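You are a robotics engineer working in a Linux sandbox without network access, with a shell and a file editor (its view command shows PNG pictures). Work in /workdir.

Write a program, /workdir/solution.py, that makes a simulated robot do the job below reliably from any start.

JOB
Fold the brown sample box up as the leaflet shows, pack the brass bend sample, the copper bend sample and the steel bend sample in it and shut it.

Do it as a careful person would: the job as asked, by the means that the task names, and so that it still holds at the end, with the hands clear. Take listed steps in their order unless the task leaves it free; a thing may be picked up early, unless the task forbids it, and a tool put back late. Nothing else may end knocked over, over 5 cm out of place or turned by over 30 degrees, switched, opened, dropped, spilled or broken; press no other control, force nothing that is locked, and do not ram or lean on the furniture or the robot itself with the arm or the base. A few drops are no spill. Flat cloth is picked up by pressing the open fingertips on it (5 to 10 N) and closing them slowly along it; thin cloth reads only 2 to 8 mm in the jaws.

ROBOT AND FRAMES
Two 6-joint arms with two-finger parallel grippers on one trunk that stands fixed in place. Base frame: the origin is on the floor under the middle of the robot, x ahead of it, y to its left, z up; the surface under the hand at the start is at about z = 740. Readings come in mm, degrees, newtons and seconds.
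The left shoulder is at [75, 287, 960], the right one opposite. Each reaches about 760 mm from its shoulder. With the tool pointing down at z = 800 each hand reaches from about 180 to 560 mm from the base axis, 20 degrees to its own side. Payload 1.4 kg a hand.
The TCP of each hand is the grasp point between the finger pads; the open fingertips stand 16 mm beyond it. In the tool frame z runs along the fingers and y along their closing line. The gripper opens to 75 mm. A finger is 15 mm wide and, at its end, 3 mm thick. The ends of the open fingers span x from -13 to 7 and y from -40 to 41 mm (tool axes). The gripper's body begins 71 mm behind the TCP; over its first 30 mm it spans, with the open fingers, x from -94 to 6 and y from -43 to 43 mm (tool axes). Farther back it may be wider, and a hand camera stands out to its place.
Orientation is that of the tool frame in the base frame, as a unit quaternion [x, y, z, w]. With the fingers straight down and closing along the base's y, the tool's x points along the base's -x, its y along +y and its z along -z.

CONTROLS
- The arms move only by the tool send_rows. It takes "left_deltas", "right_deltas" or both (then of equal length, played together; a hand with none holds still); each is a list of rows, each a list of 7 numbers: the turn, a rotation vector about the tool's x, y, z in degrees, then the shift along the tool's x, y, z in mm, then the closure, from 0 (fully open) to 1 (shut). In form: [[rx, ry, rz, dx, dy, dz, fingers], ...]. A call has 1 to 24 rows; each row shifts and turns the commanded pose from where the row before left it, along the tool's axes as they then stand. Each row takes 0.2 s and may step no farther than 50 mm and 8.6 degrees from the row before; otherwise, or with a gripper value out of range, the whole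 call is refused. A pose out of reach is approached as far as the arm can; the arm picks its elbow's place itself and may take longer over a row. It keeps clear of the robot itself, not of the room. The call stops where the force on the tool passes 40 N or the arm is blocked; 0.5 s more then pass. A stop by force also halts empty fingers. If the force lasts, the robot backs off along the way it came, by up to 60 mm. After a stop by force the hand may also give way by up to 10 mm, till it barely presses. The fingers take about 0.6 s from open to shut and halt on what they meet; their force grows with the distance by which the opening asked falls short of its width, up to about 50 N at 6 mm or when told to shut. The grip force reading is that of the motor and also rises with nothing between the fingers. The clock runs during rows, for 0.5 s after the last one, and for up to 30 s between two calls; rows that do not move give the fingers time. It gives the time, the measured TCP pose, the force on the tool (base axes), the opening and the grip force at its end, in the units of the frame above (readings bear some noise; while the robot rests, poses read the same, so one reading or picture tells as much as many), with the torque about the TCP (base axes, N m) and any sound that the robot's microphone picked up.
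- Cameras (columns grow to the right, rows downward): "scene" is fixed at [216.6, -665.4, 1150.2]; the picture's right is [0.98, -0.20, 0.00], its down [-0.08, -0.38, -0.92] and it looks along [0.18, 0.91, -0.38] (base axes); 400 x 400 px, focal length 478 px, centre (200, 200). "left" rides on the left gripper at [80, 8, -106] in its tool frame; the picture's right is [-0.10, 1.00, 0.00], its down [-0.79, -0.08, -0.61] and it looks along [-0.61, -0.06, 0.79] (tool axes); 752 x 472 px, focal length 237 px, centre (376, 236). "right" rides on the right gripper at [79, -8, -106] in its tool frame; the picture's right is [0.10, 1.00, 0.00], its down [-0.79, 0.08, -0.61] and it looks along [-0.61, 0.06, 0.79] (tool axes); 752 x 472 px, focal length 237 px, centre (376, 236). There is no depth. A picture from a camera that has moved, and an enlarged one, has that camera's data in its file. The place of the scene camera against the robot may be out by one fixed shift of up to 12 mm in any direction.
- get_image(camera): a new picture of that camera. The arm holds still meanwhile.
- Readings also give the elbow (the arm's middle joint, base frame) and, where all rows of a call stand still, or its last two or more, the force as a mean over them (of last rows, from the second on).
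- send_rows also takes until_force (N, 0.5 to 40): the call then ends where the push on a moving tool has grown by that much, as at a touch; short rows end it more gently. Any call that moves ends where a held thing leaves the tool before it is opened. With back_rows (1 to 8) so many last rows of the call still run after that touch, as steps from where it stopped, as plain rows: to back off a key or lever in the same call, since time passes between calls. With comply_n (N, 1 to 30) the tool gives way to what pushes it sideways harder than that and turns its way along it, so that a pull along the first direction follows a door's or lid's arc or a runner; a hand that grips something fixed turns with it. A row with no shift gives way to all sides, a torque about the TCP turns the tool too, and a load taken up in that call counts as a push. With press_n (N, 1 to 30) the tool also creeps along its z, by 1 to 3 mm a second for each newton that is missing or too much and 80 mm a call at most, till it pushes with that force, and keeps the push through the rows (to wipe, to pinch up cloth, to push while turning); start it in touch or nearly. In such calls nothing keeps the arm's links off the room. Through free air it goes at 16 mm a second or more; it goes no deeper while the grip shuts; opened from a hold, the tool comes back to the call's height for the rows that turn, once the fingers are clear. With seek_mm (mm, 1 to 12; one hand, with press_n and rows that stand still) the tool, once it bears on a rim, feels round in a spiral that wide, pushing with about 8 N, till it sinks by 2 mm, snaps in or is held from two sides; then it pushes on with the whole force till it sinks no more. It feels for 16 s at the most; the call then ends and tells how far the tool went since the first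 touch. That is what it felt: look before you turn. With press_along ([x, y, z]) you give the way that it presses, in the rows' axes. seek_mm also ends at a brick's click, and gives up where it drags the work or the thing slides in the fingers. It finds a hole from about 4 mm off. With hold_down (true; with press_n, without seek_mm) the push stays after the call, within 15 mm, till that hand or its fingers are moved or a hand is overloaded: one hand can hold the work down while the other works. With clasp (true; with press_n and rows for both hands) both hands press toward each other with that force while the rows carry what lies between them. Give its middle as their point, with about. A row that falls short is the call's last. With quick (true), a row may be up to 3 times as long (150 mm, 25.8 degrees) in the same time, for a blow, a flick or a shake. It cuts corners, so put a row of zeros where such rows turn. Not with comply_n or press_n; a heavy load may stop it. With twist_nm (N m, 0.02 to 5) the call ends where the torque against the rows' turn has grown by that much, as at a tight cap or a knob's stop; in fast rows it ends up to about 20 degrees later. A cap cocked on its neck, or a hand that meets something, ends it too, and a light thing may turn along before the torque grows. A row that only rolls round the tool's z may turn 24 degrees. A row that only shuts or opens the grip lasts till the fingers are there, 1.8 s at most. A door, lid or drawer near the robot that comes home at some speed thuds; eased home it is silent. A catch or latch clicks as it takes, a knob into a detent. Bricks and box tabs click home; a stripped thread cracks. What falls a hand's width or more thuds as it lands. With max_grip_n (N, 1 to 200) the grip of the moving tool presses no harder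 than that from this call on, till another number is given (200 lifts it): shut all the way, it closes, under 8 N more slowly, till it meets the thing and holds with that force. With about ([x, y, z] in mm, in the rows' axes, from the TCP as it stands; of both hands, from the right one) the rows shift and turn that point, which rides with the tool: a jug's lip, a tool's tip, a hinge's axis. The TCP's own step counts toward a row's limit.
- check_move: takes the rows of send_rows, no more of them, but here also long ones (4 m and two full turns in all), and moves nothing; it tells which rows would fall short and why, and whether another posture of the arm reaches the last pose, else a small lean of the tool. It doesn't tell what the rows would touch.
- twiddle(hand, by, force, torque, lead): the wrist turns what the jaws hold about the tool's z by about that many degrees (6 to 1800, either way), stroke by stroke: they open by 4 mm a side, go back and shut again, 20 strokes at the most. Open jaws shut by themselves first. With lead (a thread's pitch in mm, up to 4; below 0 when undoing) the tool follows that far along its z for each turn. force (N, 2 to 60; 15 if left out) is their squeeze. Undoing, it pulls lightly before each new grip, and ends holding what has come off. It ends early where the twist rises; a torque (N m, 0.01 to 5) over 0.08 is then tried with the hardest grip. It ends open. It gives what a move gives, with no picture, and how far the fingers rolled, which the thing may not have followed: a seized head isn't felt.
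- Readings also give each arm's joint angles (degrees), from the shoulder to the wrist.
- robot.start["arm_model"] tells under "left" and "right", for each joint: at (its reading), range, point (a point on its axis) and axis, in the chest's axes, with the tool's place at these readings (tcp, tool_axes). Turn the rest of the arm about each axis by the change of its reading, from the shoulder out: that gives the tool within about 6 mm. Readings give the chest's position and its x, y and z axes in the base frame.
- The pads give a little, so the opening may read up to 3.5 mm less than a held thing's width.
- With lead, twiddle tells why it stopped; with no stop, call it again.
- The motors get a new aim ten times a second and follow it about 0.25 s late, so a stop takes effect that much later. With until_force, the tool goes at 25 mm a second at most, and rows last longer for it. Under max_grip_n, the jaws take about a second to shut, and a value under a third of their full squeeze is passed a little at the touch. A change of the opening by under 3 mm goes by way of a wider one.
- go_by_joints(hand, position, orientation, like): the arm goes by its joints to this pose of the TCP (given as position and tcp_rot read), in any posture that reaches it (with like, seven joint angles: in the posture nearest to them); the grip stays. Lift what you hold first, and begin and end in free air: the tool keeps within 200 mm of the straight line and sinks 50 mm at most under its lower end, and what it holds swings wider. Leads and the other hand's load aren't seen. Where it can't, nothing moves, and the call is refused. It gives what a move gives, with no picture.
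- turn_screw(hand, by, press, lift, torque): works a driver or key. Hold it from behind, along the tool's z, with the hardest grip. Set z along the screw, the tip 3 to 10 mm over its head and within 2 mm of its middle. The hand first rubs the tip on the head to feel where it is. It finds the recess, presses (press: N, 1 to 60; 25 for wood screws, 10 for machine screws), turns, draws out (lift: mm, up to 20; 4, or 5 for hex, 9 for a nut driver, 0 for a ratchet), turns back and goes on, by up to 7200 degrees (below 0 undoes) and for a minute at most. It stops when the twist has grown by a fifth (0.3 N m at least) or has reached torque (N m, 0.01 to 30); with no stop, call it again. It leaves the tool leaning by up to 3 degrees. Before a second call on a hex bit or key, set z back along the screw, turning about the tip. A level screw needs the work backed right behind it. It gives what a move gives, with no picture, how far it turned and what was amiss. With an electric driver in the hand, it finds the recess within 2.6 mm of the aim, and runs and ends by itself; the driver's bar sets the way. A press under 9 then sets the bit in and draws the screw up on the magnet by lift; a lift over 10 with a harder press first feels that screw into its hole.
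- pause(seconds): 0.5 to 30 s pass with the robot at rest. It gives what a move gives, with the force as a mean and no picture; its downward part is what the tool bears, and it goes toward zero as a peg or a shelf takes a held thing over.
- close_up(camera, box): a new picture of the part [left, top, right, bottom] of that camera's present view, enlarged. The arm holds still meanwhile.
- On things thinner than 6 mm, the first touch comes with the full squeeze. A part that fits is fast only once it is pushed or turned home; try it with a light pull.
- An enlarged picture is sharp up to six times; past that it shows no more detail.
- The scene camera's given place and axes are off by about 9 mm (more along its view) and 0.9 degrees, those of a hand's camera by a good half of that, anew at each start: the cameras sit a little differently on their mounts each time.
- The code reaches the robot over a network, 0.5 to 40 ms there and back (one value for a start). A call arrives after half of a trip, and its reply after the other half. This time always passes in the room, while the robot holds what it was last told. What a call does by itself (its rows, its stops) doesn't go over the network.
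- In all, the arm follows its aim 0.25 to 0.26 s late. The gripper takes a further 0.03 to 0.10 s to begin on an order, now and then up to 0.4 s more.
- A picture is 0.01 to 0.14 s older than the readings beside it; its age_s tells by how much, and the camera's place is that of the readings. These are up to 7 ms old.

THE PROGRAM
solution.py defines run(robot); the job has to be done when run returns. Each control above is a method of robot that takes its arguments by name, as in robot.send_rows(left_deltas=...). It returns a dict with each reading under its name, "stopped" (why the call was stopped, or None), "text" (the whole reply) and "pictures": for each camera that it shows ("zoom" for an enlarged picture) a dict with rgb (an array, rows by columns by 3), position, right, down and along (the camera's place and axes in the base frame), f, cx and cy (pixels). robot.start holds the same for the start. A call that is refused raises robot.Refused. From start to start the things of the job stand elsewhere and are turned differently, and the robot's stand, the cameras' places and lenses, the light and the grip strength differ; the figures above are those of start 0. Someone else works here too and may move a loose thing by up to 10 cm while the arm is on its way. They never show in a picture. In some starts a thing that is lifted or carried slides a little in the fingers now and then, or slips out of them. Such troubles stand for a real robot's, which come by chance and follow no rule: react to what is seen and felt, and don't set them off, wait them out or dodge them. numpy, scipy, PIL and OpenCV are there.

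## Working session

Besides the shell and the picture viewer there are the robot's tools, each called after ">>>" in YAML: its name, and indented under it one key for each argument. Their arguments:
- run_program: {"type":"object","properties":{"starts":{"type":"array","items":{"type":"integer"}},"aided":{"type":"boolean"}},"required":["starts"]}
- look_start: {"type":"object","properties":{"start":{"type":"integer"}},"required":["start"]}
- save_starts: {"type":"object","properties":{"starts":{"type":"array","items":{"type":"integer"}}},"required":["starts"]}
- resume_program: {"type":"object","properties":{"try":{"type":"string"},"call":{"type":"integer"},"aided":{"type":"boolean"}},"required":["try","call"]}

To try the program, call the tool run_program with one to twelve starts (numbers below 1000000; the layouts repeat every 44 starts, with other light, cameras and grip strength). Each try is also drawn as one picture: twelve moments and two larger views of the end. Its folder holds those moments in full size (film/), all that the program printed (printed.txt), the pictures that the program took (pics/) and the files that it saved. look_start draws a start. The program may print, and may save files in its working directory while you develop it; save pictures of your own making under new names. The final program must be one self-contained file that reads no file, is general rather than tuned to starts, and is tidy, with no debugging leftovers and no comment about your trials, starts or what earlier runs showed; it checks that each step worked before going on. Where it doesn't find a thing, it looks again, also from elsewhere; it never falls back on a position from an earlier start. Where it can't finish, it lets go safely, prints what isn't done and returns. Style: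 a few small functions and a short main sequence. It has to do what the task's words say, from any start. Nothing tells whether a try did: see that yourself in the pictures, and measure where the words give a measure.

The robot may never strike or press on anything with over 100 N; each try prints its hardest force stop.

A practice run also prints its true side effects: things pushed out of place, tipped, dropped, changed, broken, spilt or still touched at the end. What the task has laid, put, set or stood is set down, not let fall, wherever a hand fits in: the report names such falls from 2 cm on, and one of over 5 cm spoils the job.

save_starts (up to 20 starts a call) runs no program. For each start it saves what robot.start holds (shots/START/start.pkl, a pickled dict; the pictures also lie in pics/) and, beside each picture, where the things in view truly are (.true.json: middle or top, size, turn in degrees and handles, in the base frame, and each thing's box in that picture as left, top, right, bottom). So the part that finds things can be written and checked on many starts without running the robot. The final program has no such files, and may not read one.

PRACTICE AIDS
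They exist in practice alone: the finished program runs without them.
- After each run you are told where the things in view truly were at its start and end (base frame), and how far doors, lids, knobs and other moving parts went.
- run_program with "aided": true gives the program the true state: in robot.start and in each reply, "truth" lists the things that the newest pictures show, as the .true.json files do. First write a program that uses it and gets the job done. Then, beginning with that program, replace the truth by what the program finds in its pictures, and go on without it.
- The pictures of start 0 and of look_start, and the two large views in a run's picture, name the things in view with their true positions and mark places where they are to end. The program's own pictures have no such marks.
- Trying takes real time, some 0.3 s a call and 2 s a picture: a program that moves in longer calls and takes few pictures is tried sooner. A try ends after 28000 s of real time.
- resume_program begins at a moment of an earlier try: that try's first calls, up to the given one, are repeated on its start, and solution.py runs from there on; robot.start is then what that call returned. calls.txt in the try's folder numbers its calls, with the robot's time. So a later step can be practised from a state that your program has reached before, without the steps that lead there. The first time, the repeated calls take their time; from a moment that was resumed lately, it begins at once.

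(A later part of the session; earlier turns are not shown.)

View /tmp/scenes.png

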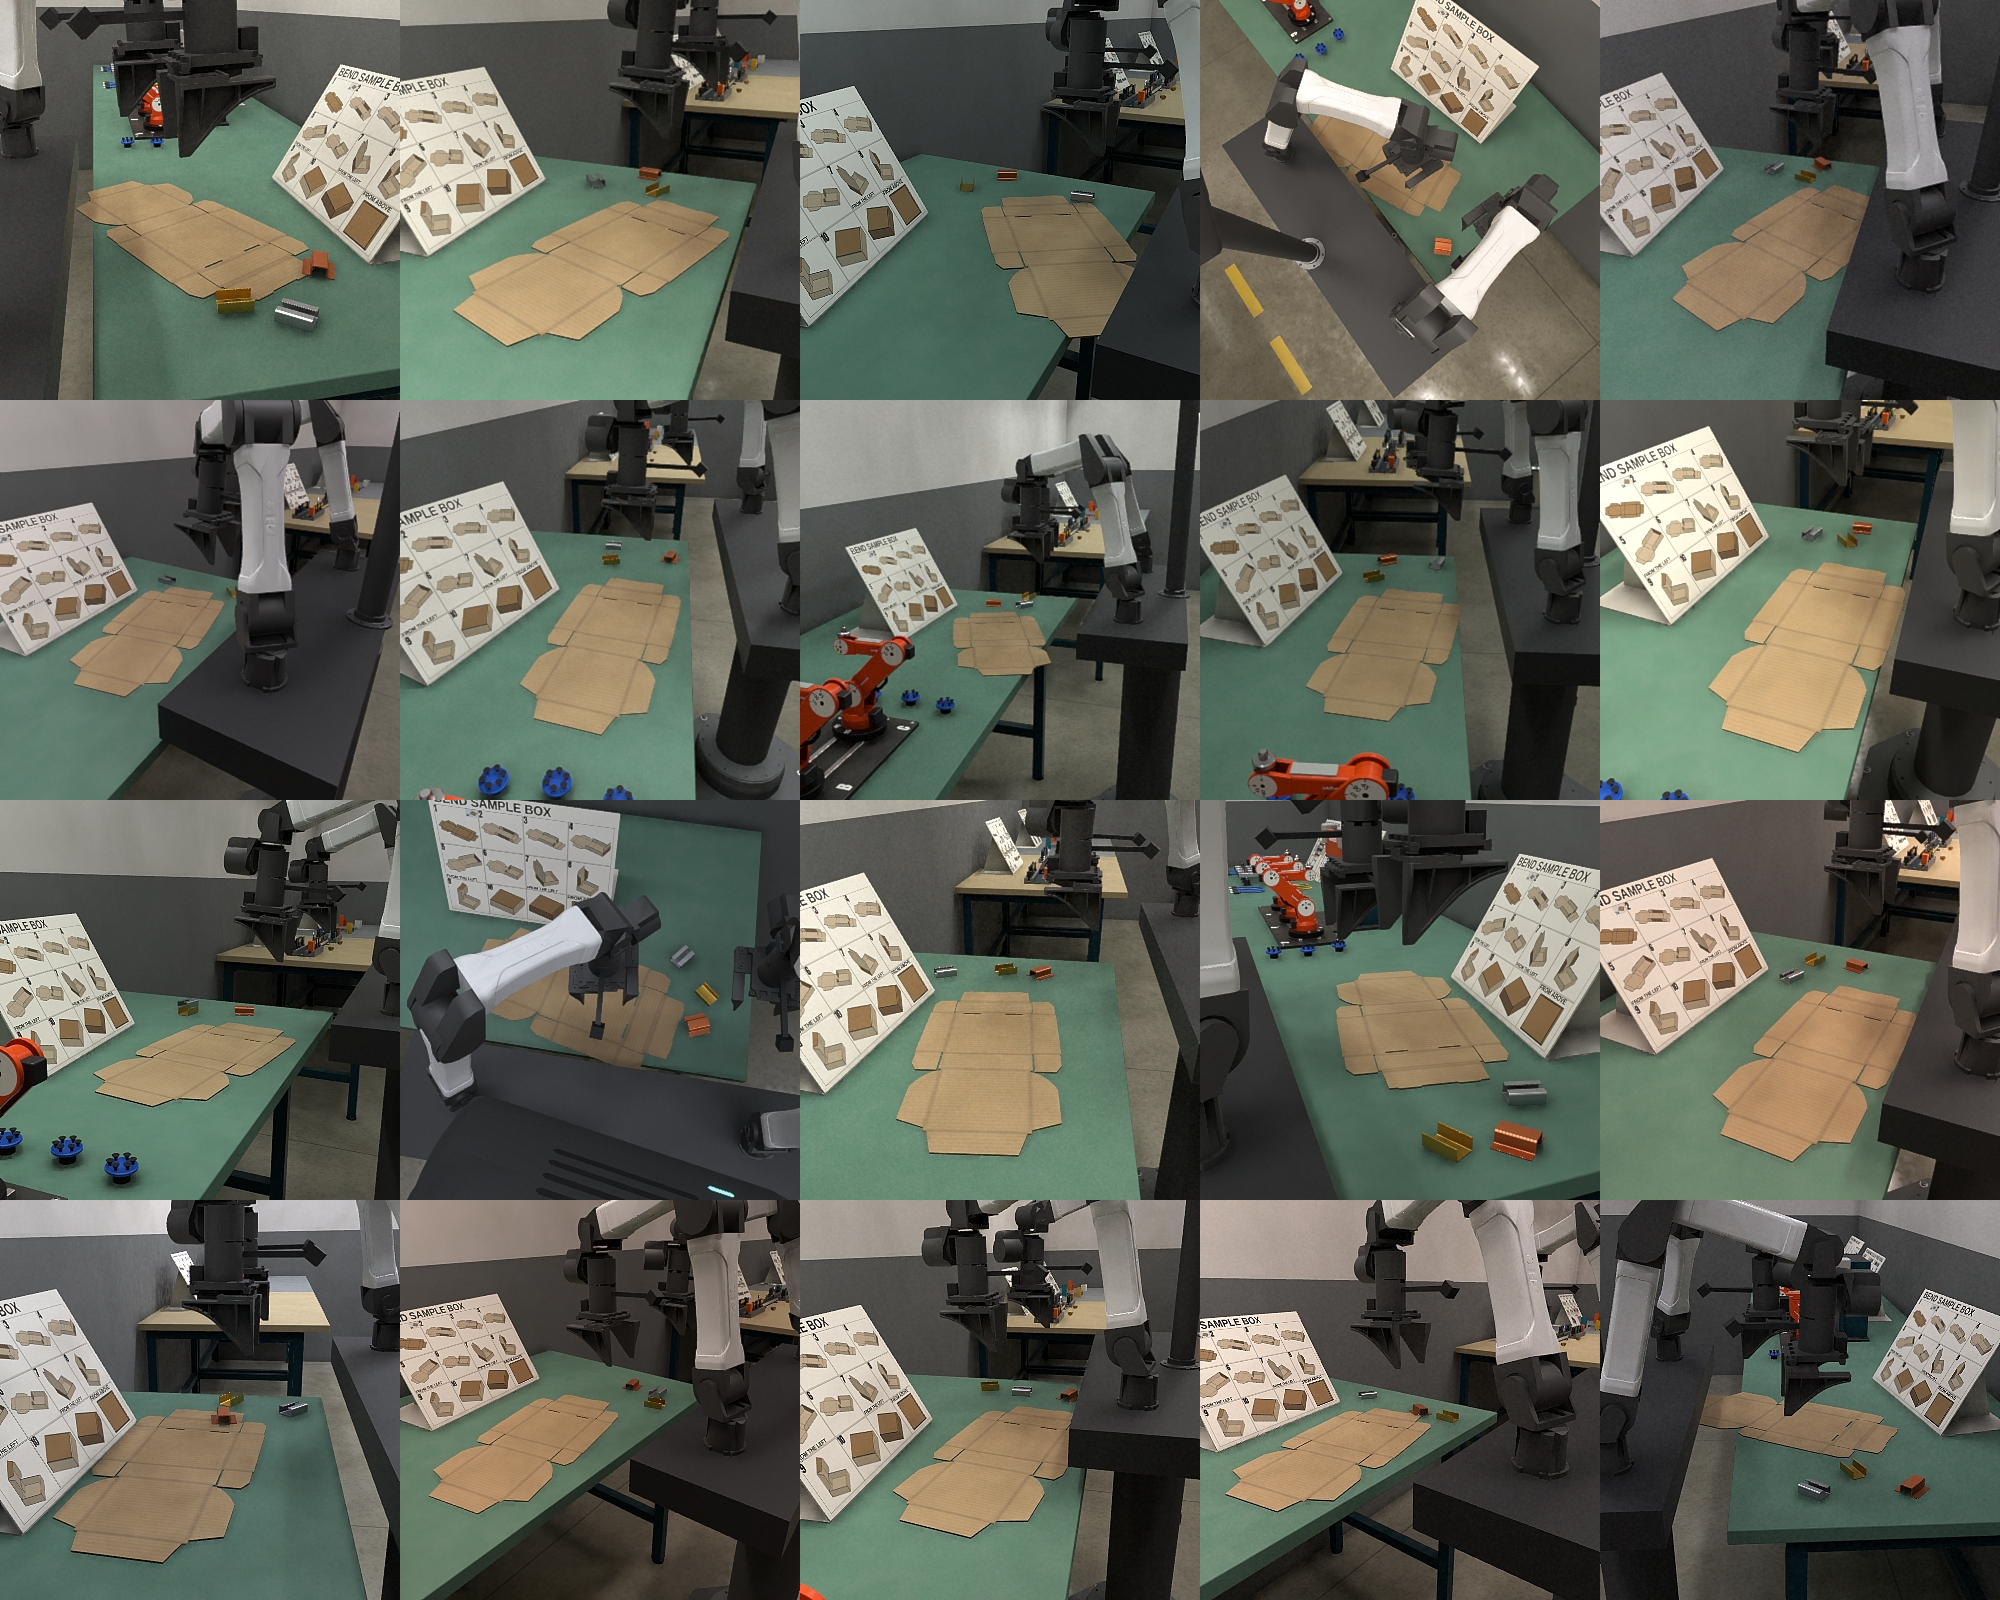

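View /tmp/lefts.png

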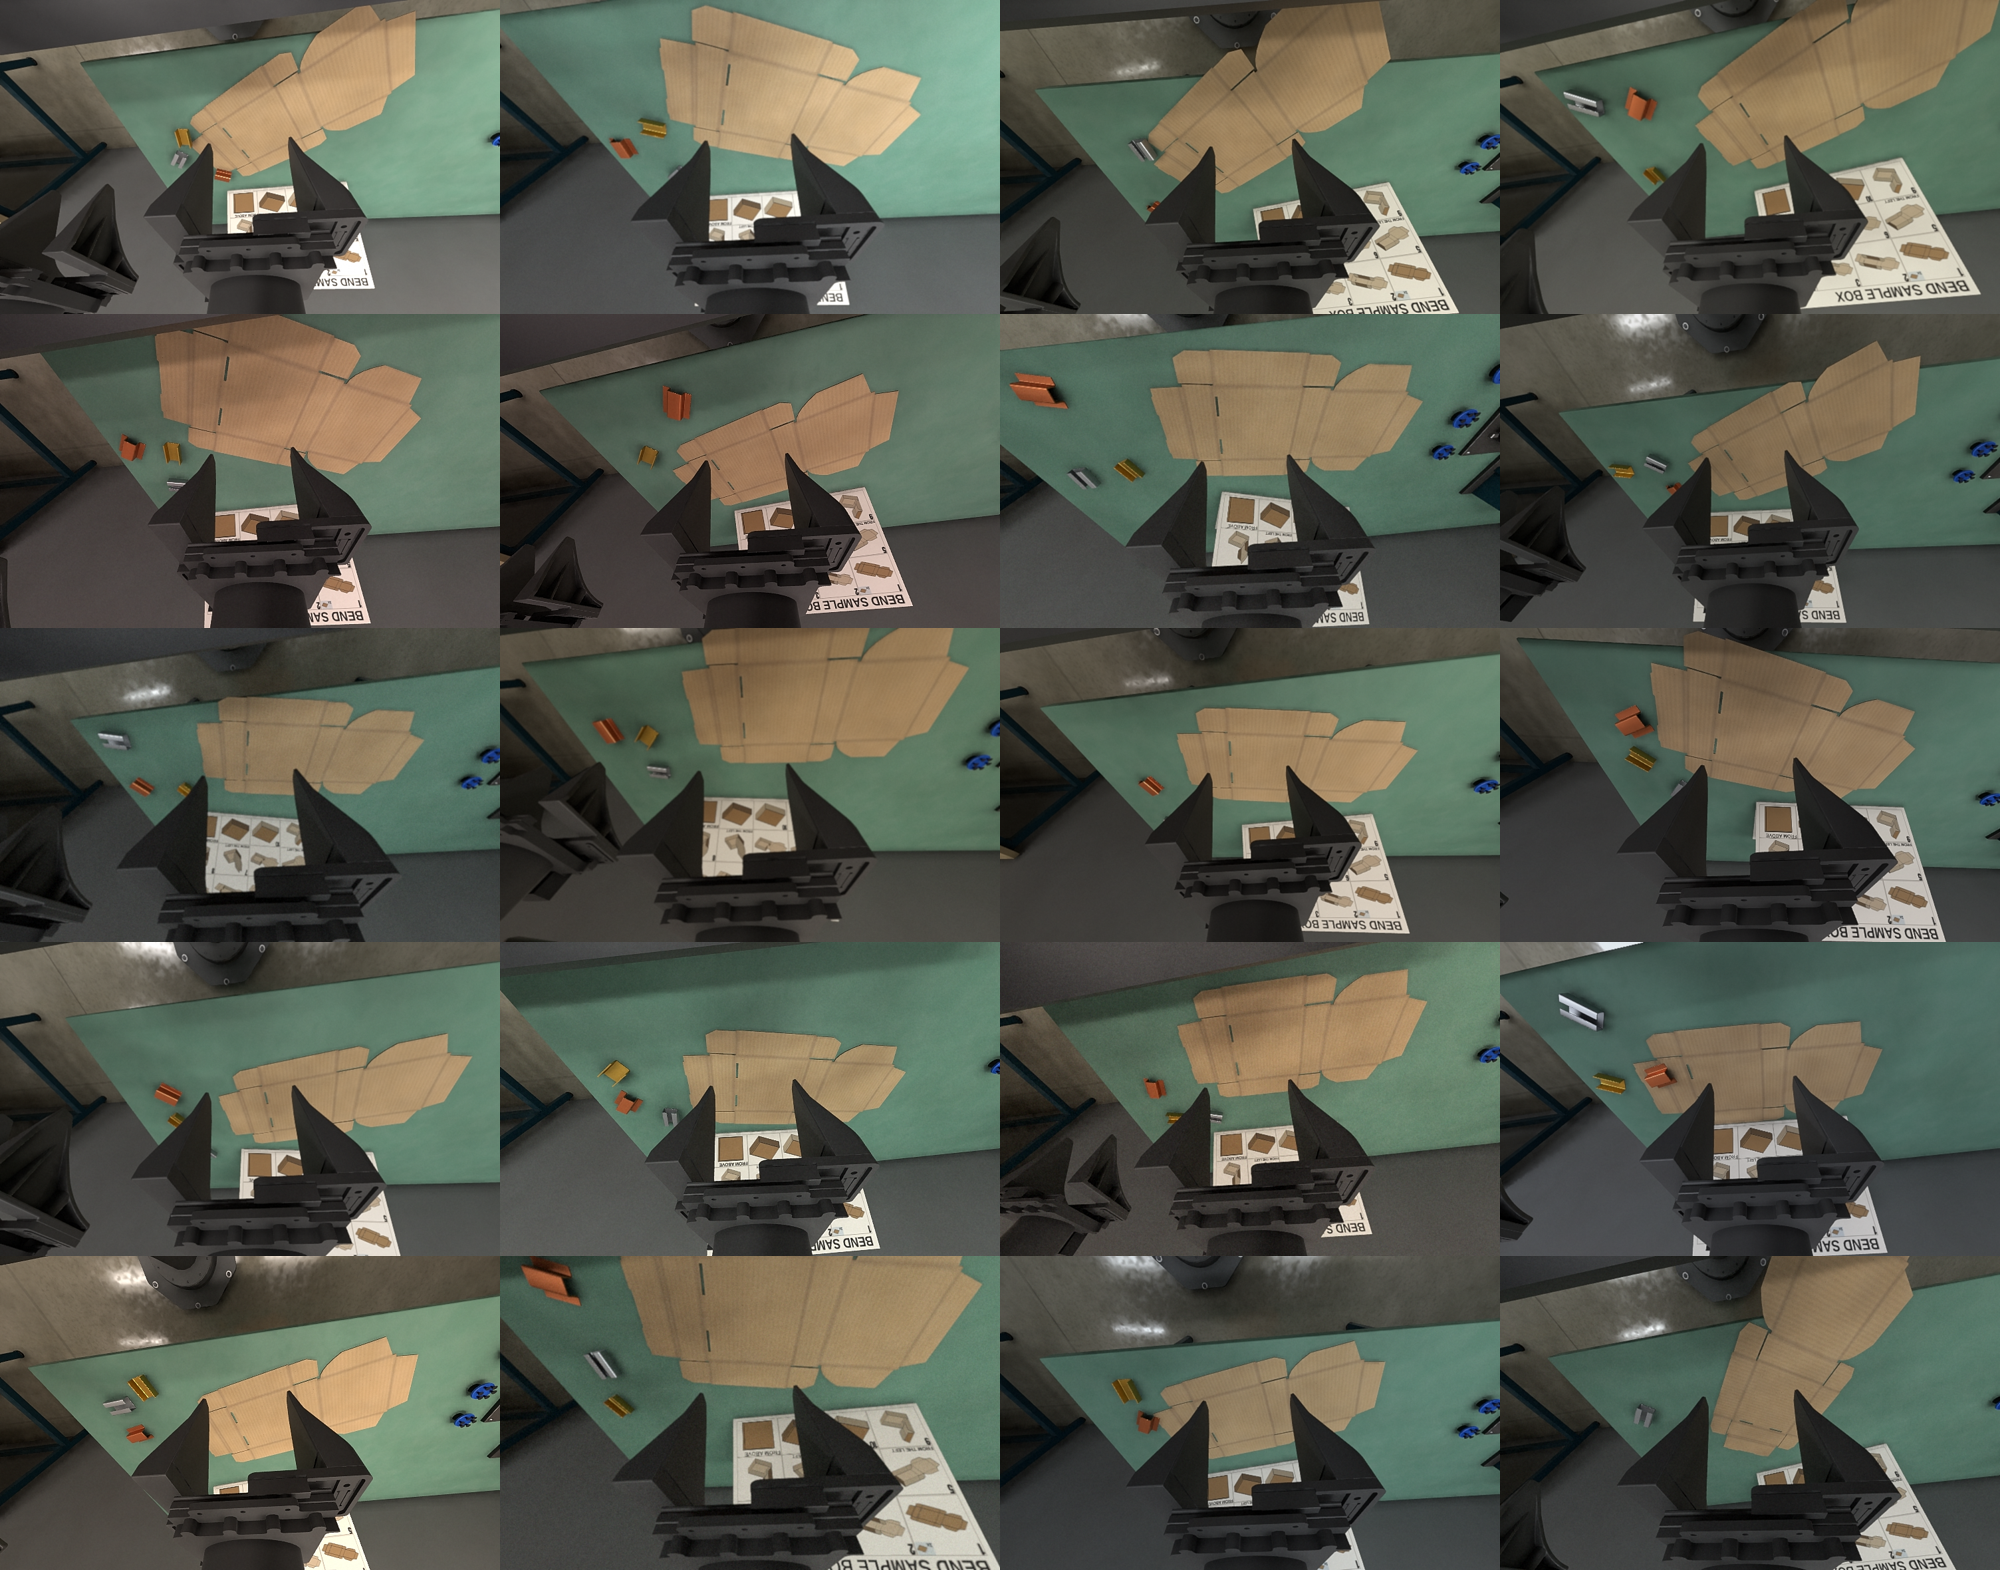

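```bash
cd /workdir; cat > solution.py <<'E'
import numpy as np
from PIL import Image
def run(robot):
    for b in ([30,5,130,105],[120,5,220,105],[30,50,130,150],[120,50,220,150],[130,90,270,250]):
        r=robot.close_up(camera='scene',box=b)
    r=robot.close_up(camera='left',box=[200,120,580,400])
E
```

```text
(no output)
```

>>> run_program:
  starts: [11]

```text
start 11: the program ran to its end; ended at 0 s after 6 calls; force stops 0; side effects: none; picture: runs/003_start11/film.png
truly, at the start (base frame, mm): brown sample box middle [323.0, 50.0, 742.0], turned -12.0 degrees; brass bend sample middle [385.0, -201.0, 749.0], turned -130.0 degrees; brown sample box inside top [324.0, 52.0, 743.0], turned -12.0 degrees; copper bend sample middle [308.0, -187.0, 749.0], turned 112.0 degrees; steel bend sample middle [476.0, -133.0, 749.0], turned -39.0 degrees; brown sample box left side middle [221.0, 72.0, 742.0], turned to -0.0 degrees (shut 90.0, open 0.0); brown sample box front wall middle [301.0, -57.0, 742.0], turned to 0.0 degrees (shut 90.0, open 0.0); brown sample box left front ear middle [198.0, -36.0, 742.0], turned to 0.0 degrees (shut 90.0, open 0.0); brown sample box wall top middle [295.0, -85.0, 742.0], turned to 0.0 degrees (shut 90.0, open 0.0); brown sample box back wall middle [346.0, 158.0, 742.0], turned to -0.1 degrees (shut 90.0, open 0.0); brown sample box inner wall middle [289.0, -113.0, 742.0], turned to 0.0 degrees (shut 90.0, open 0.0); brown sample box left back ear middle [244.0, 179.0, 742.0], turned to -0.0 degrees (shut 90.0, open 0.0); brown sample box right side middle [426.0, 29.0, 742.0], turned to -0.0 degrees (shut 90.0, open 0.0); brown sample box right front ear middle [403.0, -79.0, 742.0], turned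 to 0.0 degrees (shut 90.0, open 0.0); brown sample box right back ear middle [448.0, 136.0, 742.0], turned to -0.0 degrees (shut 90.0, open 0.0); brown sample box lid middle [368.0, 260.0, 741.0], turned to 0.1 degrees (shut 90.0, open 0.0)
truly, at the end (base frame, mm): brown sample box middle [323.0, 50.0, 742.0], turned -12.0 degrees; brass bend sample middle [385.0, -201.0, 749.0], turned -130.0 degrees; brown sample box inside top [324.0, 52.0, 743.0], turned -12.0 degrees; copper bend sample middle [308.0, -187.0, 749.0], turned 112.0 degrees; steel bend sample middle [476.0, -133.0, 749.0], turned -39.0 degrees; brown sample box left side middle [221.0, 72.0, 742.0], turned to -0.0 degrees (shut 90.0, open 0.0); brown sample box front wall middle [301.0, -57.0, 742.0], turned to 0.0 degrees (shut 90.0, open 0.0); brown sample box left front ear middle [198.0, -36.0, 742.0], turned to 0.0 degrees (shut 90.0, open 0.0); brown sample box wall top middle [295.0, -85.0, 742.0], turned to 0.0 degrees (shut 90.0, open 0.0); brown sample box back wall middle [346.0, 158.0, 742.0], turned to -0.1 degrees (shut 90.0, open 0.0); brown sample box inner wall middle [289.0, -113.0, 742.0], turned to 0.0 degrees (shut 90.0, open 0.0); brown sample box left back ear middle [244.0, 179.0, 742.0], turned to -0.0 degrees (shut 90.0, open 0.0); brown sample box right side middle [426.0, 29.0, 742.0], turned to -0.0 degrees (shut 90.0, open 0.0); brown sample box right front ear middle [403.0, -79.0, 742.0], turned to 0.0 degrees (shut 90.0, open 0.0); brown sample box right back ear middle [448.0, 136.0, 742.0], turned to -0.0 degrees (shut 90.0, open 0.0); brown sample box lid middle [368.0, 260.0, 741.0], turned to 0.1 degrees (shut 90.0, open 0.0)
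truly, parts that move: brown sample box left side turns from 90 (shut) to 0 (open) degrees: -0 at the start, -0 to -0 on the way, -0 at the end; brown sample box front wall turns from 90 (shut) to 0 (open) degrees: 0 at the start, 0 to 0 on the way, 0 at the end; brown sample box left front ear turns from 90 (shut) to 0 (open) degrees: 0 at the start, 0 to 0 on the way, 0 at the end; brown sample box wall top turns from 90 (shut) to 0 (open) degrees: 0 at the start, 0 to 0 on the way, 0 at the end; brown sample box back wall turns from 90 (shut) to 0 (open) degrees: -0.1 at the start, -0.1 to -0.1 on the way, -0.1 at the end; brown sample box inner wall turns from 90 (shut) to 0 (open) degrees: 0 at the start, 0 to 0 on the way, 0 at the end; brown sample box left back ear turns from 90 (shut) to 0 (open) degrees: -0 at the start, -0 to -0 on the way, -0 at the end; brown sample box right side turns from 90 (shut) to 0 (open) degrees: -0 at the start, -0 to -0 on the way, -0 at the end
```

```bash
cd /workdir; python3 - <<'E'
from PIL import Image
W=Image.new('RGB',(1600,1600))
for i in range(4):
    W.paste(Image.open(f'/workdir/runs/003_start11/pics/00{i+1}_zoom.png').resize((800,800),Image.LANCZOS),(800*(i%2),800*(i//2)))
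W.save('/tmp/leaf.png')
E
```

```text
(no output)
```

View /tmp/leaf.png

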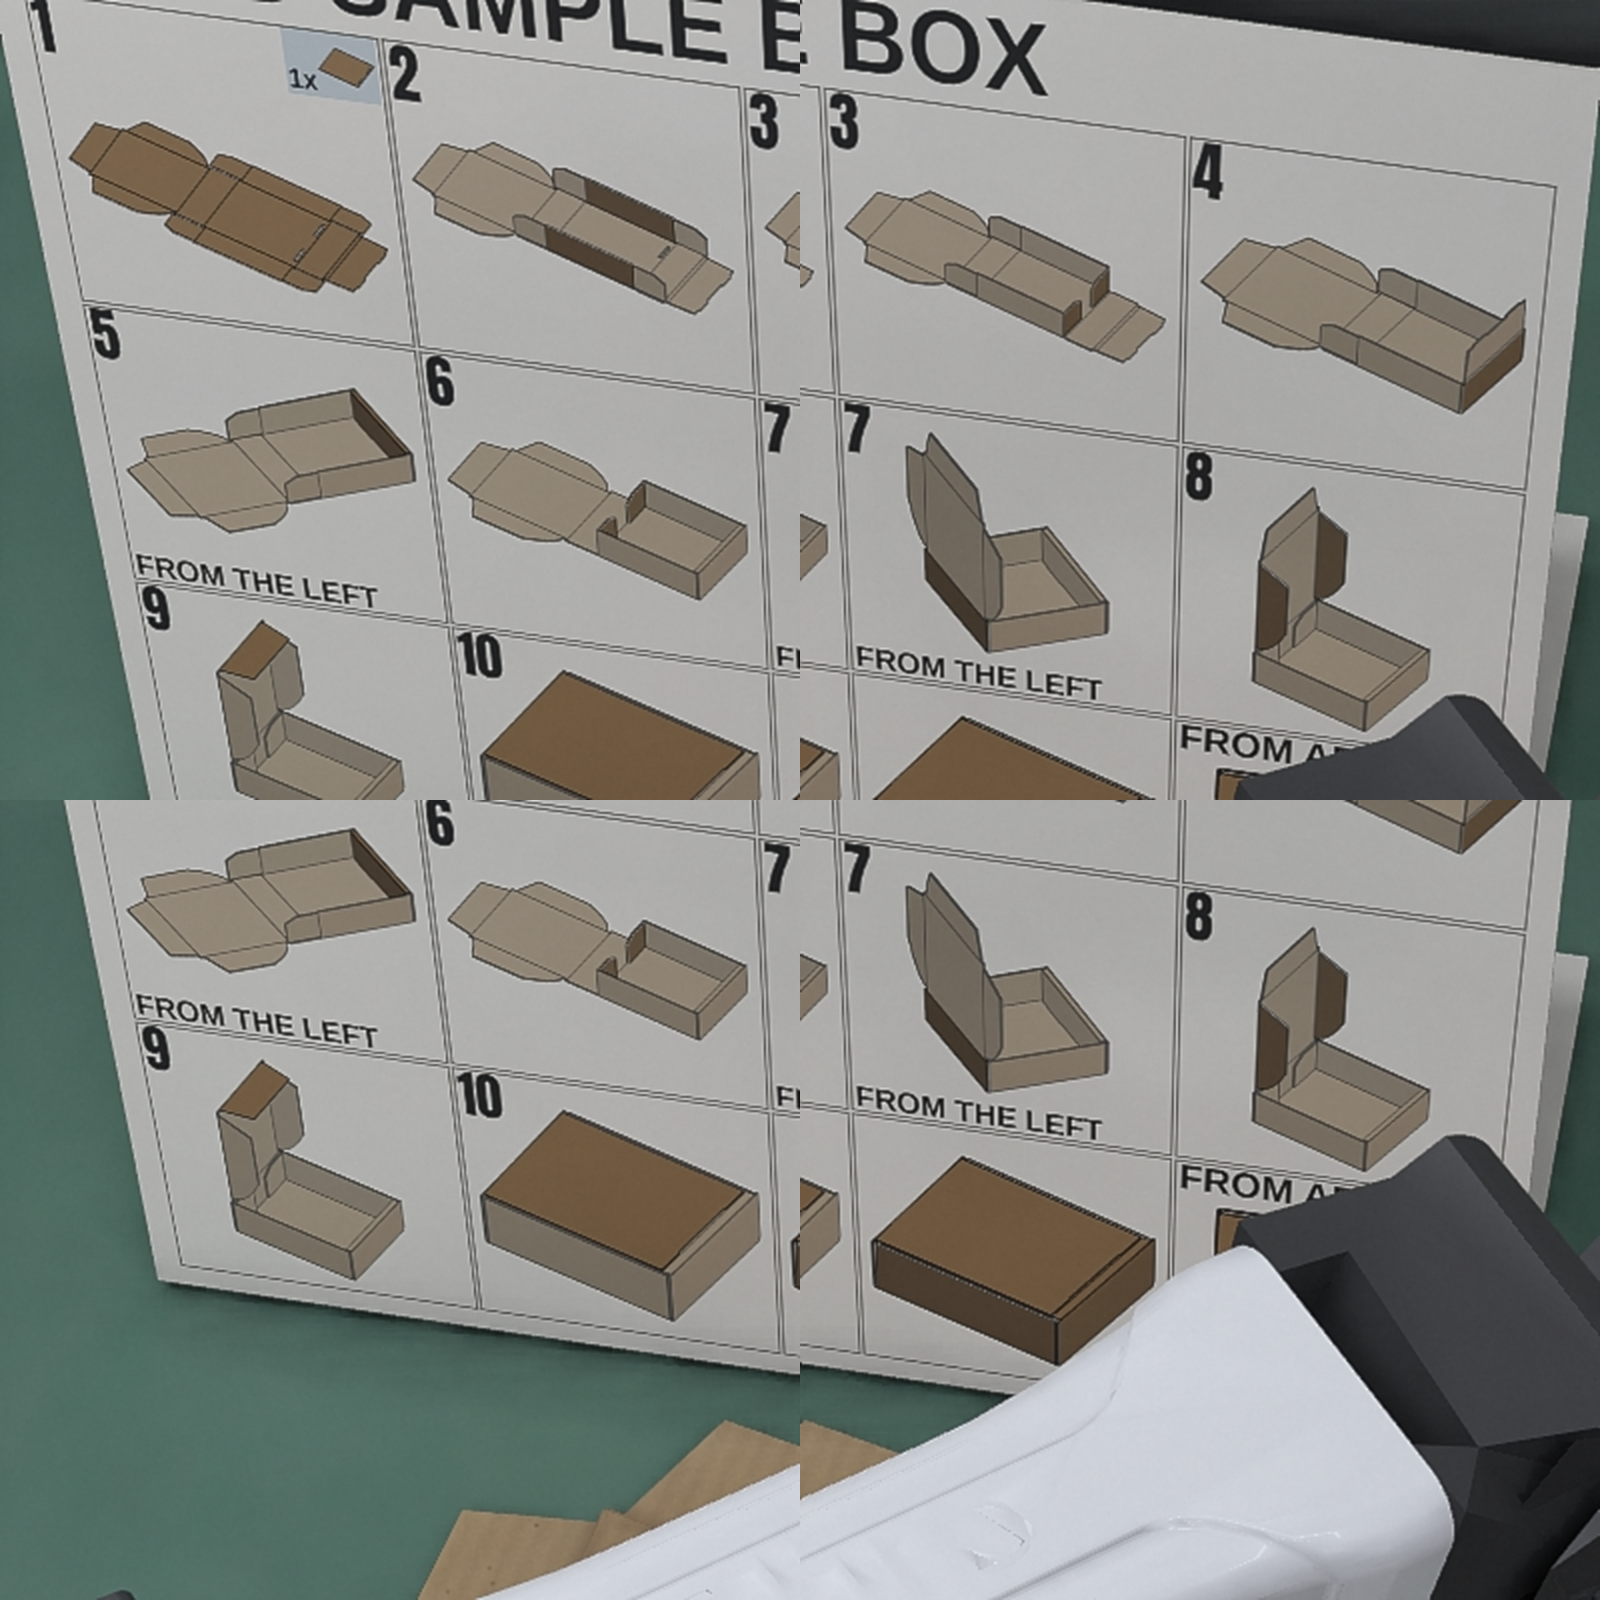

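```bash
cd /workdir; python3 -c "
import sys,numpy,scipy,cv2,PIL;print(sys.version,numpy.__version__,scipy.__version__,cv2.__version__)"; pip list 2>/dev/null | head -40; which gcc g++ cc
cat > /tmp/a.py <<'E'
import json,glob,pickle
import numpy as np
from collections import defaultdict
acc=defaultdict(list)
for s in range(20):
    T={}
    for c in ('scene','left','right'):
        for t in json.load(open(f'shots/{s}/pics/000_{c}.true.json'))['things']: T[t['name']]=t
    b=T['brown sample box']; c=np.array(b['centre'][:2])
    d=np.array(T['brown sample box lid']['centre'][:2])-np.array(T['brown sample box inner wall']['centre'][:2]) if 'brown sample box lid' in T and 'brown sample box inner wall' in T else None
    if d is None: continue
    v=d/np.linalg.norm(d); u=np.array([v[1],-v[0]])
    L=lambda p:[ (np.array(p[:2])-c)@u,(np.array(p[:2])-c)@v,p[2]]
    for n,t in T.items():
        if 'pivot' in t:
            acc[n[17:]].append(L(t['pivot'])+L(t['centre'])+(L(t['handles'][0]) if 'handles' in t else [0,0,0]))
for n,a in sorted(acc.items()): print(n.ljust(16),len(a),np.round(np.mean(a,0),1))
st=pickle.load(open('shots/5/start.pkl','rb'))
print(st.keys()); print(st['arm_model']['left']); print(st['text'])
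for s in range(20):
    st=pickle.load(open(f'shots/{s}/start.pkl','rb')); print(s,st['chest position'] if 'chest position' in st else [l for l in st['text'].split('\n') if 'chest' in l], st['arm_model']['left']['point'][0], st['left_joint angles'], st['right_joint angles'])
E
python3 /tmp/a.py
```

```text
3.13.15 (main, Aug  5 2026, 12:25:43) [GCC 15.3.0] 2.3.5 1.16.1 4.12.0
back wall        15 [1.000e-01 8.400e+01 7.416e+02 0.000e+00 1.098e+02 7.416e+02 0.000e+00
 0.000e+00 0.000e+00]
front wall       15 [  -0.   -84.2  741.8   -0.  -109.8  741.7    0.     0.     0. ]
inner wall       15 [-2.000e-01 -1.420e+02  7.417e+02  1.000e-01 -1.671e+02  7.416e+02
 -2.000e-01 -1.841e+02  7.411e+02]
left back ear    15 [-105.3   80.6  741.6 -104.3  109.2  741.6  -94.2  131.3  741.6]
left front ear   15 [-105.3  -80.7  741.7 -104.6 -110.1  741.7  -94.4 -132.8  741.2]
left lid wing    8 [ -74.4  214.3  741.   -94.2  217.4  741.  -109.6  229.2  741. ]
left side        15 [-7.900e+01 -1.000e-01  7.417e+02 -1.046e+02 -1.000e-01  7.417e+02
  0.000e+00  0.000e+00  0.000e+00]
lid              15 [-0.000e+00  1.351e+02  7.410e+02  1.000e-01  2.143e+02  7.410e+02
  0.000e+00  0.000e+00  0.000e+00]
right back ear   14 [105.3  80.6 741.7 104.6 109.2 741.7 100.4 131.  741.7]
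right front ear  8 [ 105.1  -80.6  741.8  104.3 -110.1  741.8  100.3 -132.7  741. ]
right lid wing   1 [ 75.1 214.9 741.   94.6 218.3 741.  109.8 229.6 741. ]
right side       14 [ 7.900e+01 -2.000e-01  7.419e+02  1.048e+02 -1.000e-01  7.419e+02
  0.000e+00  0.000e+00  0.000e+00]
wall top         15 [   0.  -135.1  741.7   -0.  -138.7  741.7    0.     0.     0. ]
dict_keys(['stopped', 'text', 'clock', 'left_position', 'left_tcp_rot', 'left_ft_force', 'left_wrist_torque', 'left_finger_gap', 'left_gripper_force', 'left_joint angles', 'left_elbow', 'right_position', 'right_tcp_rot', 'right_ft_force', 'right_wrist_torque', 'right_finger_gap', 'right_gripper_force', 'right_joint angles', 'right_elbow', 'chest position', 'chest axes', 'pictures', 'arm_model'])
{'at': [44.04, 16.63, 0.0, 90.87, 72.04, 90.43, 43.51], 'range': [[-148.0, 173.0], [-88.0, 118.0], [0.0, 0.0], [2.0, 175.0], [-88.0, 88.0], [2.0, 178.0], [-118.0, 118.0]], 'point': [[60.0, 300.0, -40.9], [74.4, 286.1, 0.0], [74.4, 286.1, 0.0], [128.7, 233.6, 253.0], [309.6, 58.6, 236.5], [338.4, 30.7, 162.9], [310.4, 58.2, 127.2]], 'axis': [[0.0, 0.0, -1.0], [0.6952, 0.7188, 0.0], [0.0, 0.0, 0.0], [0.6952, 0.7188, 0.0], [0.6952, 0.7188, 0.0], [0.7188, -0.6952, 0.0081], [-0.011, 0.0002, 0.9999]], 'slides': [False, False, False, False, False, False, False], 'tcp': [267.9, 58.5, -4.2], 'tool_axes': [[-0.9999, 0.0093, -0.011], [0.0093, 1.0, -0.0001], [0.011, -0.0002, -0.9999]]}
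clock: 0.0
left_position: [267.7, 58.4, 955.9]
left_tcp_rot: [0.004, 1.0, 0.0, 0.005]
left_ft_force: [-0.3, 0.9, 0.5]
left_wrist_torque: [-0.01, -0.02, -0.01]
left_finger_gap: 74.9
left_gripper_force: 0.0
left_joint angles: [44.0, 16.6, 0.0, 90.9, 72.0, 90.4, 43.5]
left_elbow: [129.0, 234.1, 1212.9]
right_position: [367.2, -278.8, 956.0]
right_tcp_rot: [-0.002, 1.0, 0.005, 0.003]
right_ft_force: [0.4, 1.0, 0.0]
right_wrist_torque: [-0.01, -0.03, -0.01]
right_finger_gap: 74.9
right_gripper_force: 0.1
right_joint angles: [3.2, 17.4, 0.0, 89.9, 72.4, 89.4, 3.0]
right_elbow: [159.1, -294.1, 1212.0]
chest position: [-0.1, -0.0, 959.9]
chest axes: [[1.0, 0.0, 0.0], [0.0, 1.0, 0.0], [0.0, 0.0, 1.0]]
0 [0.0, 0.1, 960.1] [60.0, 300.0, -40.9] [41.0, 10.2, 0.0, 89.5, 79.9, 89.9, 40.5] [29.3, 12.6, 0.0, 86.2, 81.1, 89.2, 28.9]
1 [-0.1, -0.1, 959.8] [60.0, 300.0, -40.9] [30.8, 15.5, 0.0, 92.3, 71.8, 90.6, 30.6] [25.3, 6.0, 0.0, 95.4, 78.3, 89.3, 25.0]
2 [0.1, 0.1, 960.0] [60.0, 300.0, -40.9] [47.5, 23.2, 0.0, 82.7, 73.6, 90.2, 46.9] [4.8, 16.4, 0.0, 92.4, 70.9, 89.3, 4.6]
3 [0.0, 0.0, 960.1] [60.0, 300.0, -40.9] [48.7, 25.5, 0.0, 78.1, 75.7, 90.5, 48.0] [9.7, 4.6, 0.0, 94.7, 80.3, 89.4, 9.3]
4 [-0.1, -0.2, 960.0] [60.0, 300.0, -40.9] [47.4, 22.7, 0.0, 82.2, 74.6, 90.2, 46.8] [5.1, 9.4, 0.0, 86.8, 83.6, 90.7, 5.0]
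5 [-0.1, -0.0, 959.9] [60.0, 300.0, -40.9] [44.0, 16.6, 0.0, 90.9, 72.0, 90.4, 43.5] [3.2, 17.4, 0.0, 89.9, 72.4, 89.4, 3.0]
6 [0.0, 0.1, 960.0] [60.0, 300.0, -40.9] [19.0, 17.1, 0.0, 90.2, 72.4, 90.4, 18.5] [-33.4, 5.4, 0.0, 97.9, 77.6, 90.7, -32.7]
7 [0.1, 0.0, 959.9] [60.0, 300.0, -40.9] [31.1, 16.1, 0.0, 86.8, 76.8, 90.6, 31.0] [19.4, 17.9, 0.0, 89.3, 72.5, 89.4, 19.0]
8 [0.0, -0.2, 959.9] [60.0, 300.0, -40.9] [40.9, 10.2, 0.0, 88.0, 81.3, 89.9, 40.3] [25.1, 5.7, 0.0, 95.6, 78.3, 89.3, 24.8]
9 [0.1, 0.2, 960.0] [60.0, 300.0, -40.9] [29.6, 14.0, 0.0, 82.4, 83.3, 89.3, 29.4] [33.4, 19.5, 0.0, 87.1, 73.1, 89.2, 32.9]
10 [0.2, -0.0, 960.0] [60.0, 300.0, -40.9] [6.6, 1.1, 0.0, 109.4, 70.7, 90.1, 6.3] [-20.4, 7.0, 0.0, 103.5, 70.4, 90.5, -20.0]
11 [-0.0, -0.1, 960.1] [60.0, 300.0, -40.9] [46.2, 20.6, 0.0, 85.3, 73.6, 90.5, 45.6] [8.6, 3.5, 0.0, 106.7, 69.7, 89.4, 8.4]
12 [-0.1, -0.0, 959.9] [60.0, 300.0, -40.9] [30.0, 14.1, 0.0, 95.4, 70.4, 89.4, 29.6] [32.8, 18.3, 0.0, 89.8, 71.6, 89.3, 32.2]
13 [-0.1, 0.1, 959.9] [60.0, 300.0, -40.9] [44.3, 16.9, 0.0, 90.3, 72.3, 90.6, 43.6] [24.0, 4.2, 0.0, 94.3, 81.3, 89.5, 23.8]
14 [-0.1, -0.2, 960.1] [60.0, 300.0, -40.9] [41.8, 12.2, 0.0, 84.6, 82.7, 89.3, 41.2] [18.7, 17.0, 0.0, 90.4, 72.4, 89.4, 18.4]
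15 [0.2, -0.1, 960.1] [60.0, 300.0, -40.9] [36.2, 24.9, 0.0, 80.5, 74.2, 90.6, 35.9] [13.0, 9.1, 0.0, 101.5, 69.2, 89.8, 12.5]
16 [0.0, 0.0, 959.9] [60.0, 300.0, -40.9] [12.0, 7.9, 0.0, 101.8, 70.1, 90.5, 11.9] [36.0, 23.8, 0.0, 81.1, 75.0, 90.3, 35.1]
17 [0.1, -0.1, 960.1] [60.0, 300.0, -40.9] [13.6, 10.1, 0.0, 100.3, 69.2, 89.4, 13.5] [44.5, 17.5, 0.0, 91.0, 71.3, 89.5, 43.9]
18 [0.1, 0.2, 959.9] [60.0, 300.0, -40.9] [19.5, 17.8, 0.0, 90.4, 71.3, 90.3, 18.9] [-32.3, 24.1, 0.0, 81.8, 73.5, 90.7, -31.7]
19 [-0.0, 0.0, 960.1] [60.0, 300.0, -40.9] [44.2, 16.6, 0.0, 90.6, 72.3, 90.6, 43.7] [7.7, 13.4, 0.0, 95.1, 71.4, 89.3, 7.5]which: no gcc in (/usr/local/sbin:/usr/local/bin:/usr/sbin:/usr/bin:/sbin:/bin)
which: no g++ in (/usr/local/sbin:/usr/local/bin:/usr/sbin:/usr/bin:/sbin:/bin)
which: no cc in (/usr/local/sbin:/usr/local/bin:/usr/sbin:/usr/bin:/sbin:/bin)
```

```bash
cd /workdir; mkdir -p dev; cat > solution.py <<'E'
import numpy as np, time
def show(r,h='left'):
    print(r['clock'],r['stopped'],r[h+'_position'],r[h+'_tcp_rot'],r[h+'_ft_force'],r[h+'_joint angles'],r[h+'_finger_gap'],list(r.get('pictures',{}).keys()))
def run(robot):
    show(robot.start)
    t=time.time()
    r=robot.send_rows(left_deltas=[[0,0,0,0,0,0,0]]); print(r['text']); print(r.keys()); show(r); print(time.time()-t)
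    for i in range(3):
        t=time.time();r=robot.send_rows(left_deltas=[[0,0,0,0,0,0,0]]); show(r); print(time.time()-t)
    for i in range(3):
        t=time.time();r=robot.send_rows(left_deltas=[[0,0,0,0,0,20,0]]); show(r); print(time.time()-t)
    for i in range(6):
        t=time.time();r=robot.send_rows(left_deltas=[[0,0,0,-2,0,0,0]]); show(r); print(time.time()-t)
    for i in range(6):
        t=time.time();r=robot.send_rows(left_deltas=[[0,0,0,2,0,0,0]]); show(r); print(time.time()-t)
    for i in range(3):
        t=time.time();r=robot.send_rows(left_deltas=[[0,0,0,0,0,-20,0]]); show(r); print(time.time()-t)
    t=time.time();r=robot.send_rows(left_deltas=[[0,0,0,0,0,2,1]]*24); show(r); print(time.time()-t)
    t=time.time();r=robot.pause(seconds=2); show(r); print(time.time()-t)
    t=time.time();r=robot.get_image(camera='left'); print(r['text'],r.keys()); print(time.time()-t)
    t=time.time();r=robot.check_move(left_deltas=[[0,0,0,-500,0,2,1]]); print(r); print(time.time()-t)
E
```

```text
(no output)
```

>>> run_program:
  starts: [13]

```text
start 13: the program ran to its end; ended at 24 s after 26 calls; force stops 0; side effects: none; picture: runs/004_start13/film.png
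truly, at the start (base frame, mm): brown sample box middle [410.0, 108.0, 742.0], turned -9.0 degrees; brass bend sample middle [328.0, -221.0, 749.0], turned 119.0 degrees; brown sample box inside top [411.0, 110.0, 743.0], turned -9.0 degrees; copper bend sample middle [410.0, -242.0, 749.0], turned 131.0 degrees; steel bend sample middle [470.0, -155.0, 749.0], turned -16.0 degrees; brown sample box left front ear middle [289.0, 16.0, 742.0], turned to 0.0 degrees (shut 90.0, open 0.0); brown sample box left side middle [307.0, 125.0, 742.0], turned to -0.0 degrees (shut 90.0, open 0.0); brown sample box front wall middle [393.0, 0.0, 742.0], turned to 0.0 degrees (shut 90.0, open 0.0); brown sample box wall top middle [388.0, -29.0, 742.0], turned to 0.0 degrees (shut 90.0, open 0.0); brown sample box inner wall middle [383.0, -57.0, 742.0], turned to 0.0 degrees (shut 90.0, open 0.0); brown sample box left back ear middle [325.0, 233.0, 742.0], turned to -0.0 degrees (shut 90.0, open 0.0); brown sample box back wall middle [428.0, 216.0, 742.0], turned to -0.1 degrees (shut 90.0, open 0.0); brown sample box right front ear middle [496.0, -17.0, 742.0], turned to 0.0 degrees (shut 90.0, open 0.0); brown sample box right side middle [514.0, 91.0, 742.0], turned to -0.0 degrees (shut 90.0, open 0.0); brown sample box left lid wing middle [353.0, 338.0, 741.0], turned to 0.0 degrees (shut 90.0, open 0.0); brown sample box right back ear middle [531.0, 199.0, 742.0], turned to -0.0 degrees (shut 90.0, open 0.0)
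truly, at the end (base frame, mm): brown sample box middle [410.0, 108.0, 742.0], turned -9.0 degrees; brass bend sample middle [328.0, -221.0, 749.0], turned 119.0 degrees; brown sample box inside top [411.0, 110.0, 743.0], turned -9.0 degrees; copper bend sample middle [410.0, -242.0, 749.0], turned 131.0 degrees; steel bend sample middle [470.0, -155.0, 749.0], turned -16.0 degrees; brown sample box left front ear middle [289.0, 16.0, 742.0], turned to 0.0 degrees (shut 90.0, open 0.0); brown sample box left side middle [307.0, 125.0, 742.0], turned to -0.0 degrees (shut 90.0, open 0.0); brown sample box front wall middle [393.0, 0.0, 742.0], turned to 0.0 degrees (shut 90.0, open 0.0); brown sample box wall top middle [388.0, -29.0, 742.0], turned to 0.0 degrees (shut 90.0, open 0.0); brown sample box inner wall middle [383.0, -57.0, 742.0], turned to 0.0 degrees (shut 90.0, open 0.0); brown sample box left back ear middle [325.0, 233.0, 742.0], turned to -0.0 degrees (shut 90.0, open 0.0); brown sample box back wall middle [428.0, 216.0, 742.0], turned to -0.1 degrees (shut 90.0, open 0.0); brown sample box right front ear middle [496.0, -17.0, 742.0], turned to 0.0 degrees (shut 90.0, open 0.0); brown sample box right side middle [514.0, 91.0, 742.0], turned to -0.0 degrees (shut 90.0, open 0.0); brown sample box left lid wing middle [353.0, 338.0, 741.0], turned to 0.0 degrees (shut 90.0, open 0.0); brown sample box right back ear middle [531.0, 199.0, 742.0], turned to -0.0 degrees (shut 90.0, open 0.0)
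truly, parts that move: brown sample box left front ear turns from 90 (shut) to 0 (open) degrees: 0 at the start, 0 to 0 on the way, 0 at the end; brown sample box left side turns from 90 (shut) to 0 (open) degrees: -0 at the start, -0 to -0 on the way, -0 at the end; brown sample box front wall turns from 90 (shut) to 0 (open) degrees: 0 at the start, 0 to 0 on the way, 0 at the end; brown sample box wall top turns from 90 (shut) to 0 (open) degrees: 0 at the start, 0 to 0 on the way, 0 at the end; brown sample box inner wall turns from 90 (shut) to 0 (open) degrees: 0 at the start, 0 to 0 on the way, 0 at the end; brown sample box left back ear turns from 90 (shut) to 0 (open) degrees: -0 at the start, -0 to -0 on the way, -0 at the end; brown sample box back wall turns from 90 (shut) to 0 (open) degrees: -0.1 at the start, -0.1 to -0.1 on the way, -0.1 at the end; brown sample box right front ear turns from 90 (shut) to 0 (open) degrees: 0 at the start, 0 to 0 on the way, 0 at the end
None [271.0, 59.1, 897.8] [0.003, 1.0, 0.003, 0.004] [-3.0, 1.5, -1.0] [43.7, 19.5, 0.0, 100.4, 60.0, 90.7, 43.4] 75.0 []
0.47739076614379883
8.9 None [273.1, 59.9, 896.9] [0.003, 1.0, 0.004, 0.004] [-2.4, 1.8, -1.0] [43.4, 19.9, 0.0, 100.2, 59.9, 90.7, 43.1] 75.0 []
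0.6046607494354248
9.6 None [275.6, 59.4, 897.2] [0.003, 1.0, 0.004, 0.005] [-1.9, 1.8, -1.1] [43.2, 20.1, 0.0, 99.7, 59.9, 90.7, 42.8] 75.0 []
0.8127021789550781
10.3 None [275.6, 59.1, 897.3] [0.004, 1.0, 0.002, 0.005] [-0.9, 2.1, -1.0] [43.2, 20.1, 0.0, 99.7, 60.0, 90.7, 42.8] 75.0 []
0.8395323753356934
11.1 None [274.9, 58.4, 897.3] [0.004, 1.0, 0.002, 0.006] [-1.1, 0.8, -0.5] [43.4, 20.1, 0.0, 99.6, 60.0, 90.7, 42.8] 75.0 []
0.9667894840240479
11.8 None [274.7, 58.1, 897.4] [0.005, 1.0, 0.003, 0.006] [-0.2, -0.6, 0.4] [43.4, 20.1, 0.0, 99.6, 59.9, 90.7, 42.9] 75.0 []
0.714895486831665
12.5 None [274.4, 57.7, 897.7] [0.005, 1.0, 0.003, 0.006] [0.8, -1.4, 0.7] [43.5, 20.1, 0.0, 99.6, 59.9, 90.7, 42.9] 75.0 []
0.5720841884613037
13.3 None [272.5, 58.0, 896.5] [0.007, 1.0, 0.004, 0.005] [2.2, -1.3, 0.7] [43.7, 20.1, 0.0, 99.9, 59.9, 90.7, 42.9] 75.0 []
0.6880557537078857
14.0 None [269.7, 58.8, 894.6] [0.009, 1.0, 0.007, 0.002] [2.3, -1.8, 0.7] [43.9, 20.1, 0.0, 100.5, 59.9, 90.7, 43.0] 75.0 []
0.6285903453826904
14.8 None [267.5, 60.2, 904.3] [0.009, 1.0, 0.009, -0.002] [-0.2, 1.3, -1.6] [44.1, 19.4, 0.0, 99.2, 62.3, 90.7, 43.0] 75.0 []
0.7243273258209229
15.5 None [269.8, 57.2, 927.1] [0.009, 1.0, 0.005, 0.004] [1.0, 0.4, -1.0] [44.1, 18.5, 0.0, 95.1, 66.5, 90.7, 43.1] 75.0 []
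0.6312332153320312
16.2 None [270.4, 56.9, 946.9] [0.009, 1.0, 0.005, 0.003] [0.7, 0.6, -1.3] [44.1, 18.1, 0.0, 91.1, 71.0, 90.7, 43.1] 75.0 []
0.9949133396148682
21.6 None [269.3, 57.6, 913.8] [0.008, 1.0, 0.0, 0.009] [0.5, -0.9, 0.3] [44.2, 18.1, 0.0, 98.5, 62.6, 90.7, 43.3] 0.0 []
3.92633056640625
24.1 None [269.6, 57.3, 913.5] [0.008, 1.0, -0.001, 0.01] [1.1, -0.4, 1.8] [44.2, 18.1, 0.0, 98.6, 62.5, 90.7, 43.3] 0.0 []
2.004781484603882
taken dict_keys(['stopped', 'text', 'taken', 'pictures'])
0.9206080436706543
{'stopped': None, 'text': 'left hand would fall short: row 1 (row 1: joint 4 at its end (1 is at the shoulder); short by 320.0 mm and 0.0 degrees; no clear posture reaches the last pose from here)', 'left hand would fall short': 'row 1 (row 1: joint 4 at its end (1 is at the shoulder); short by 320.0 mm and 0.0 degrees; no clear posture reaches the last pose from here)', 'pictures': {}}
0.19573473930358887
```

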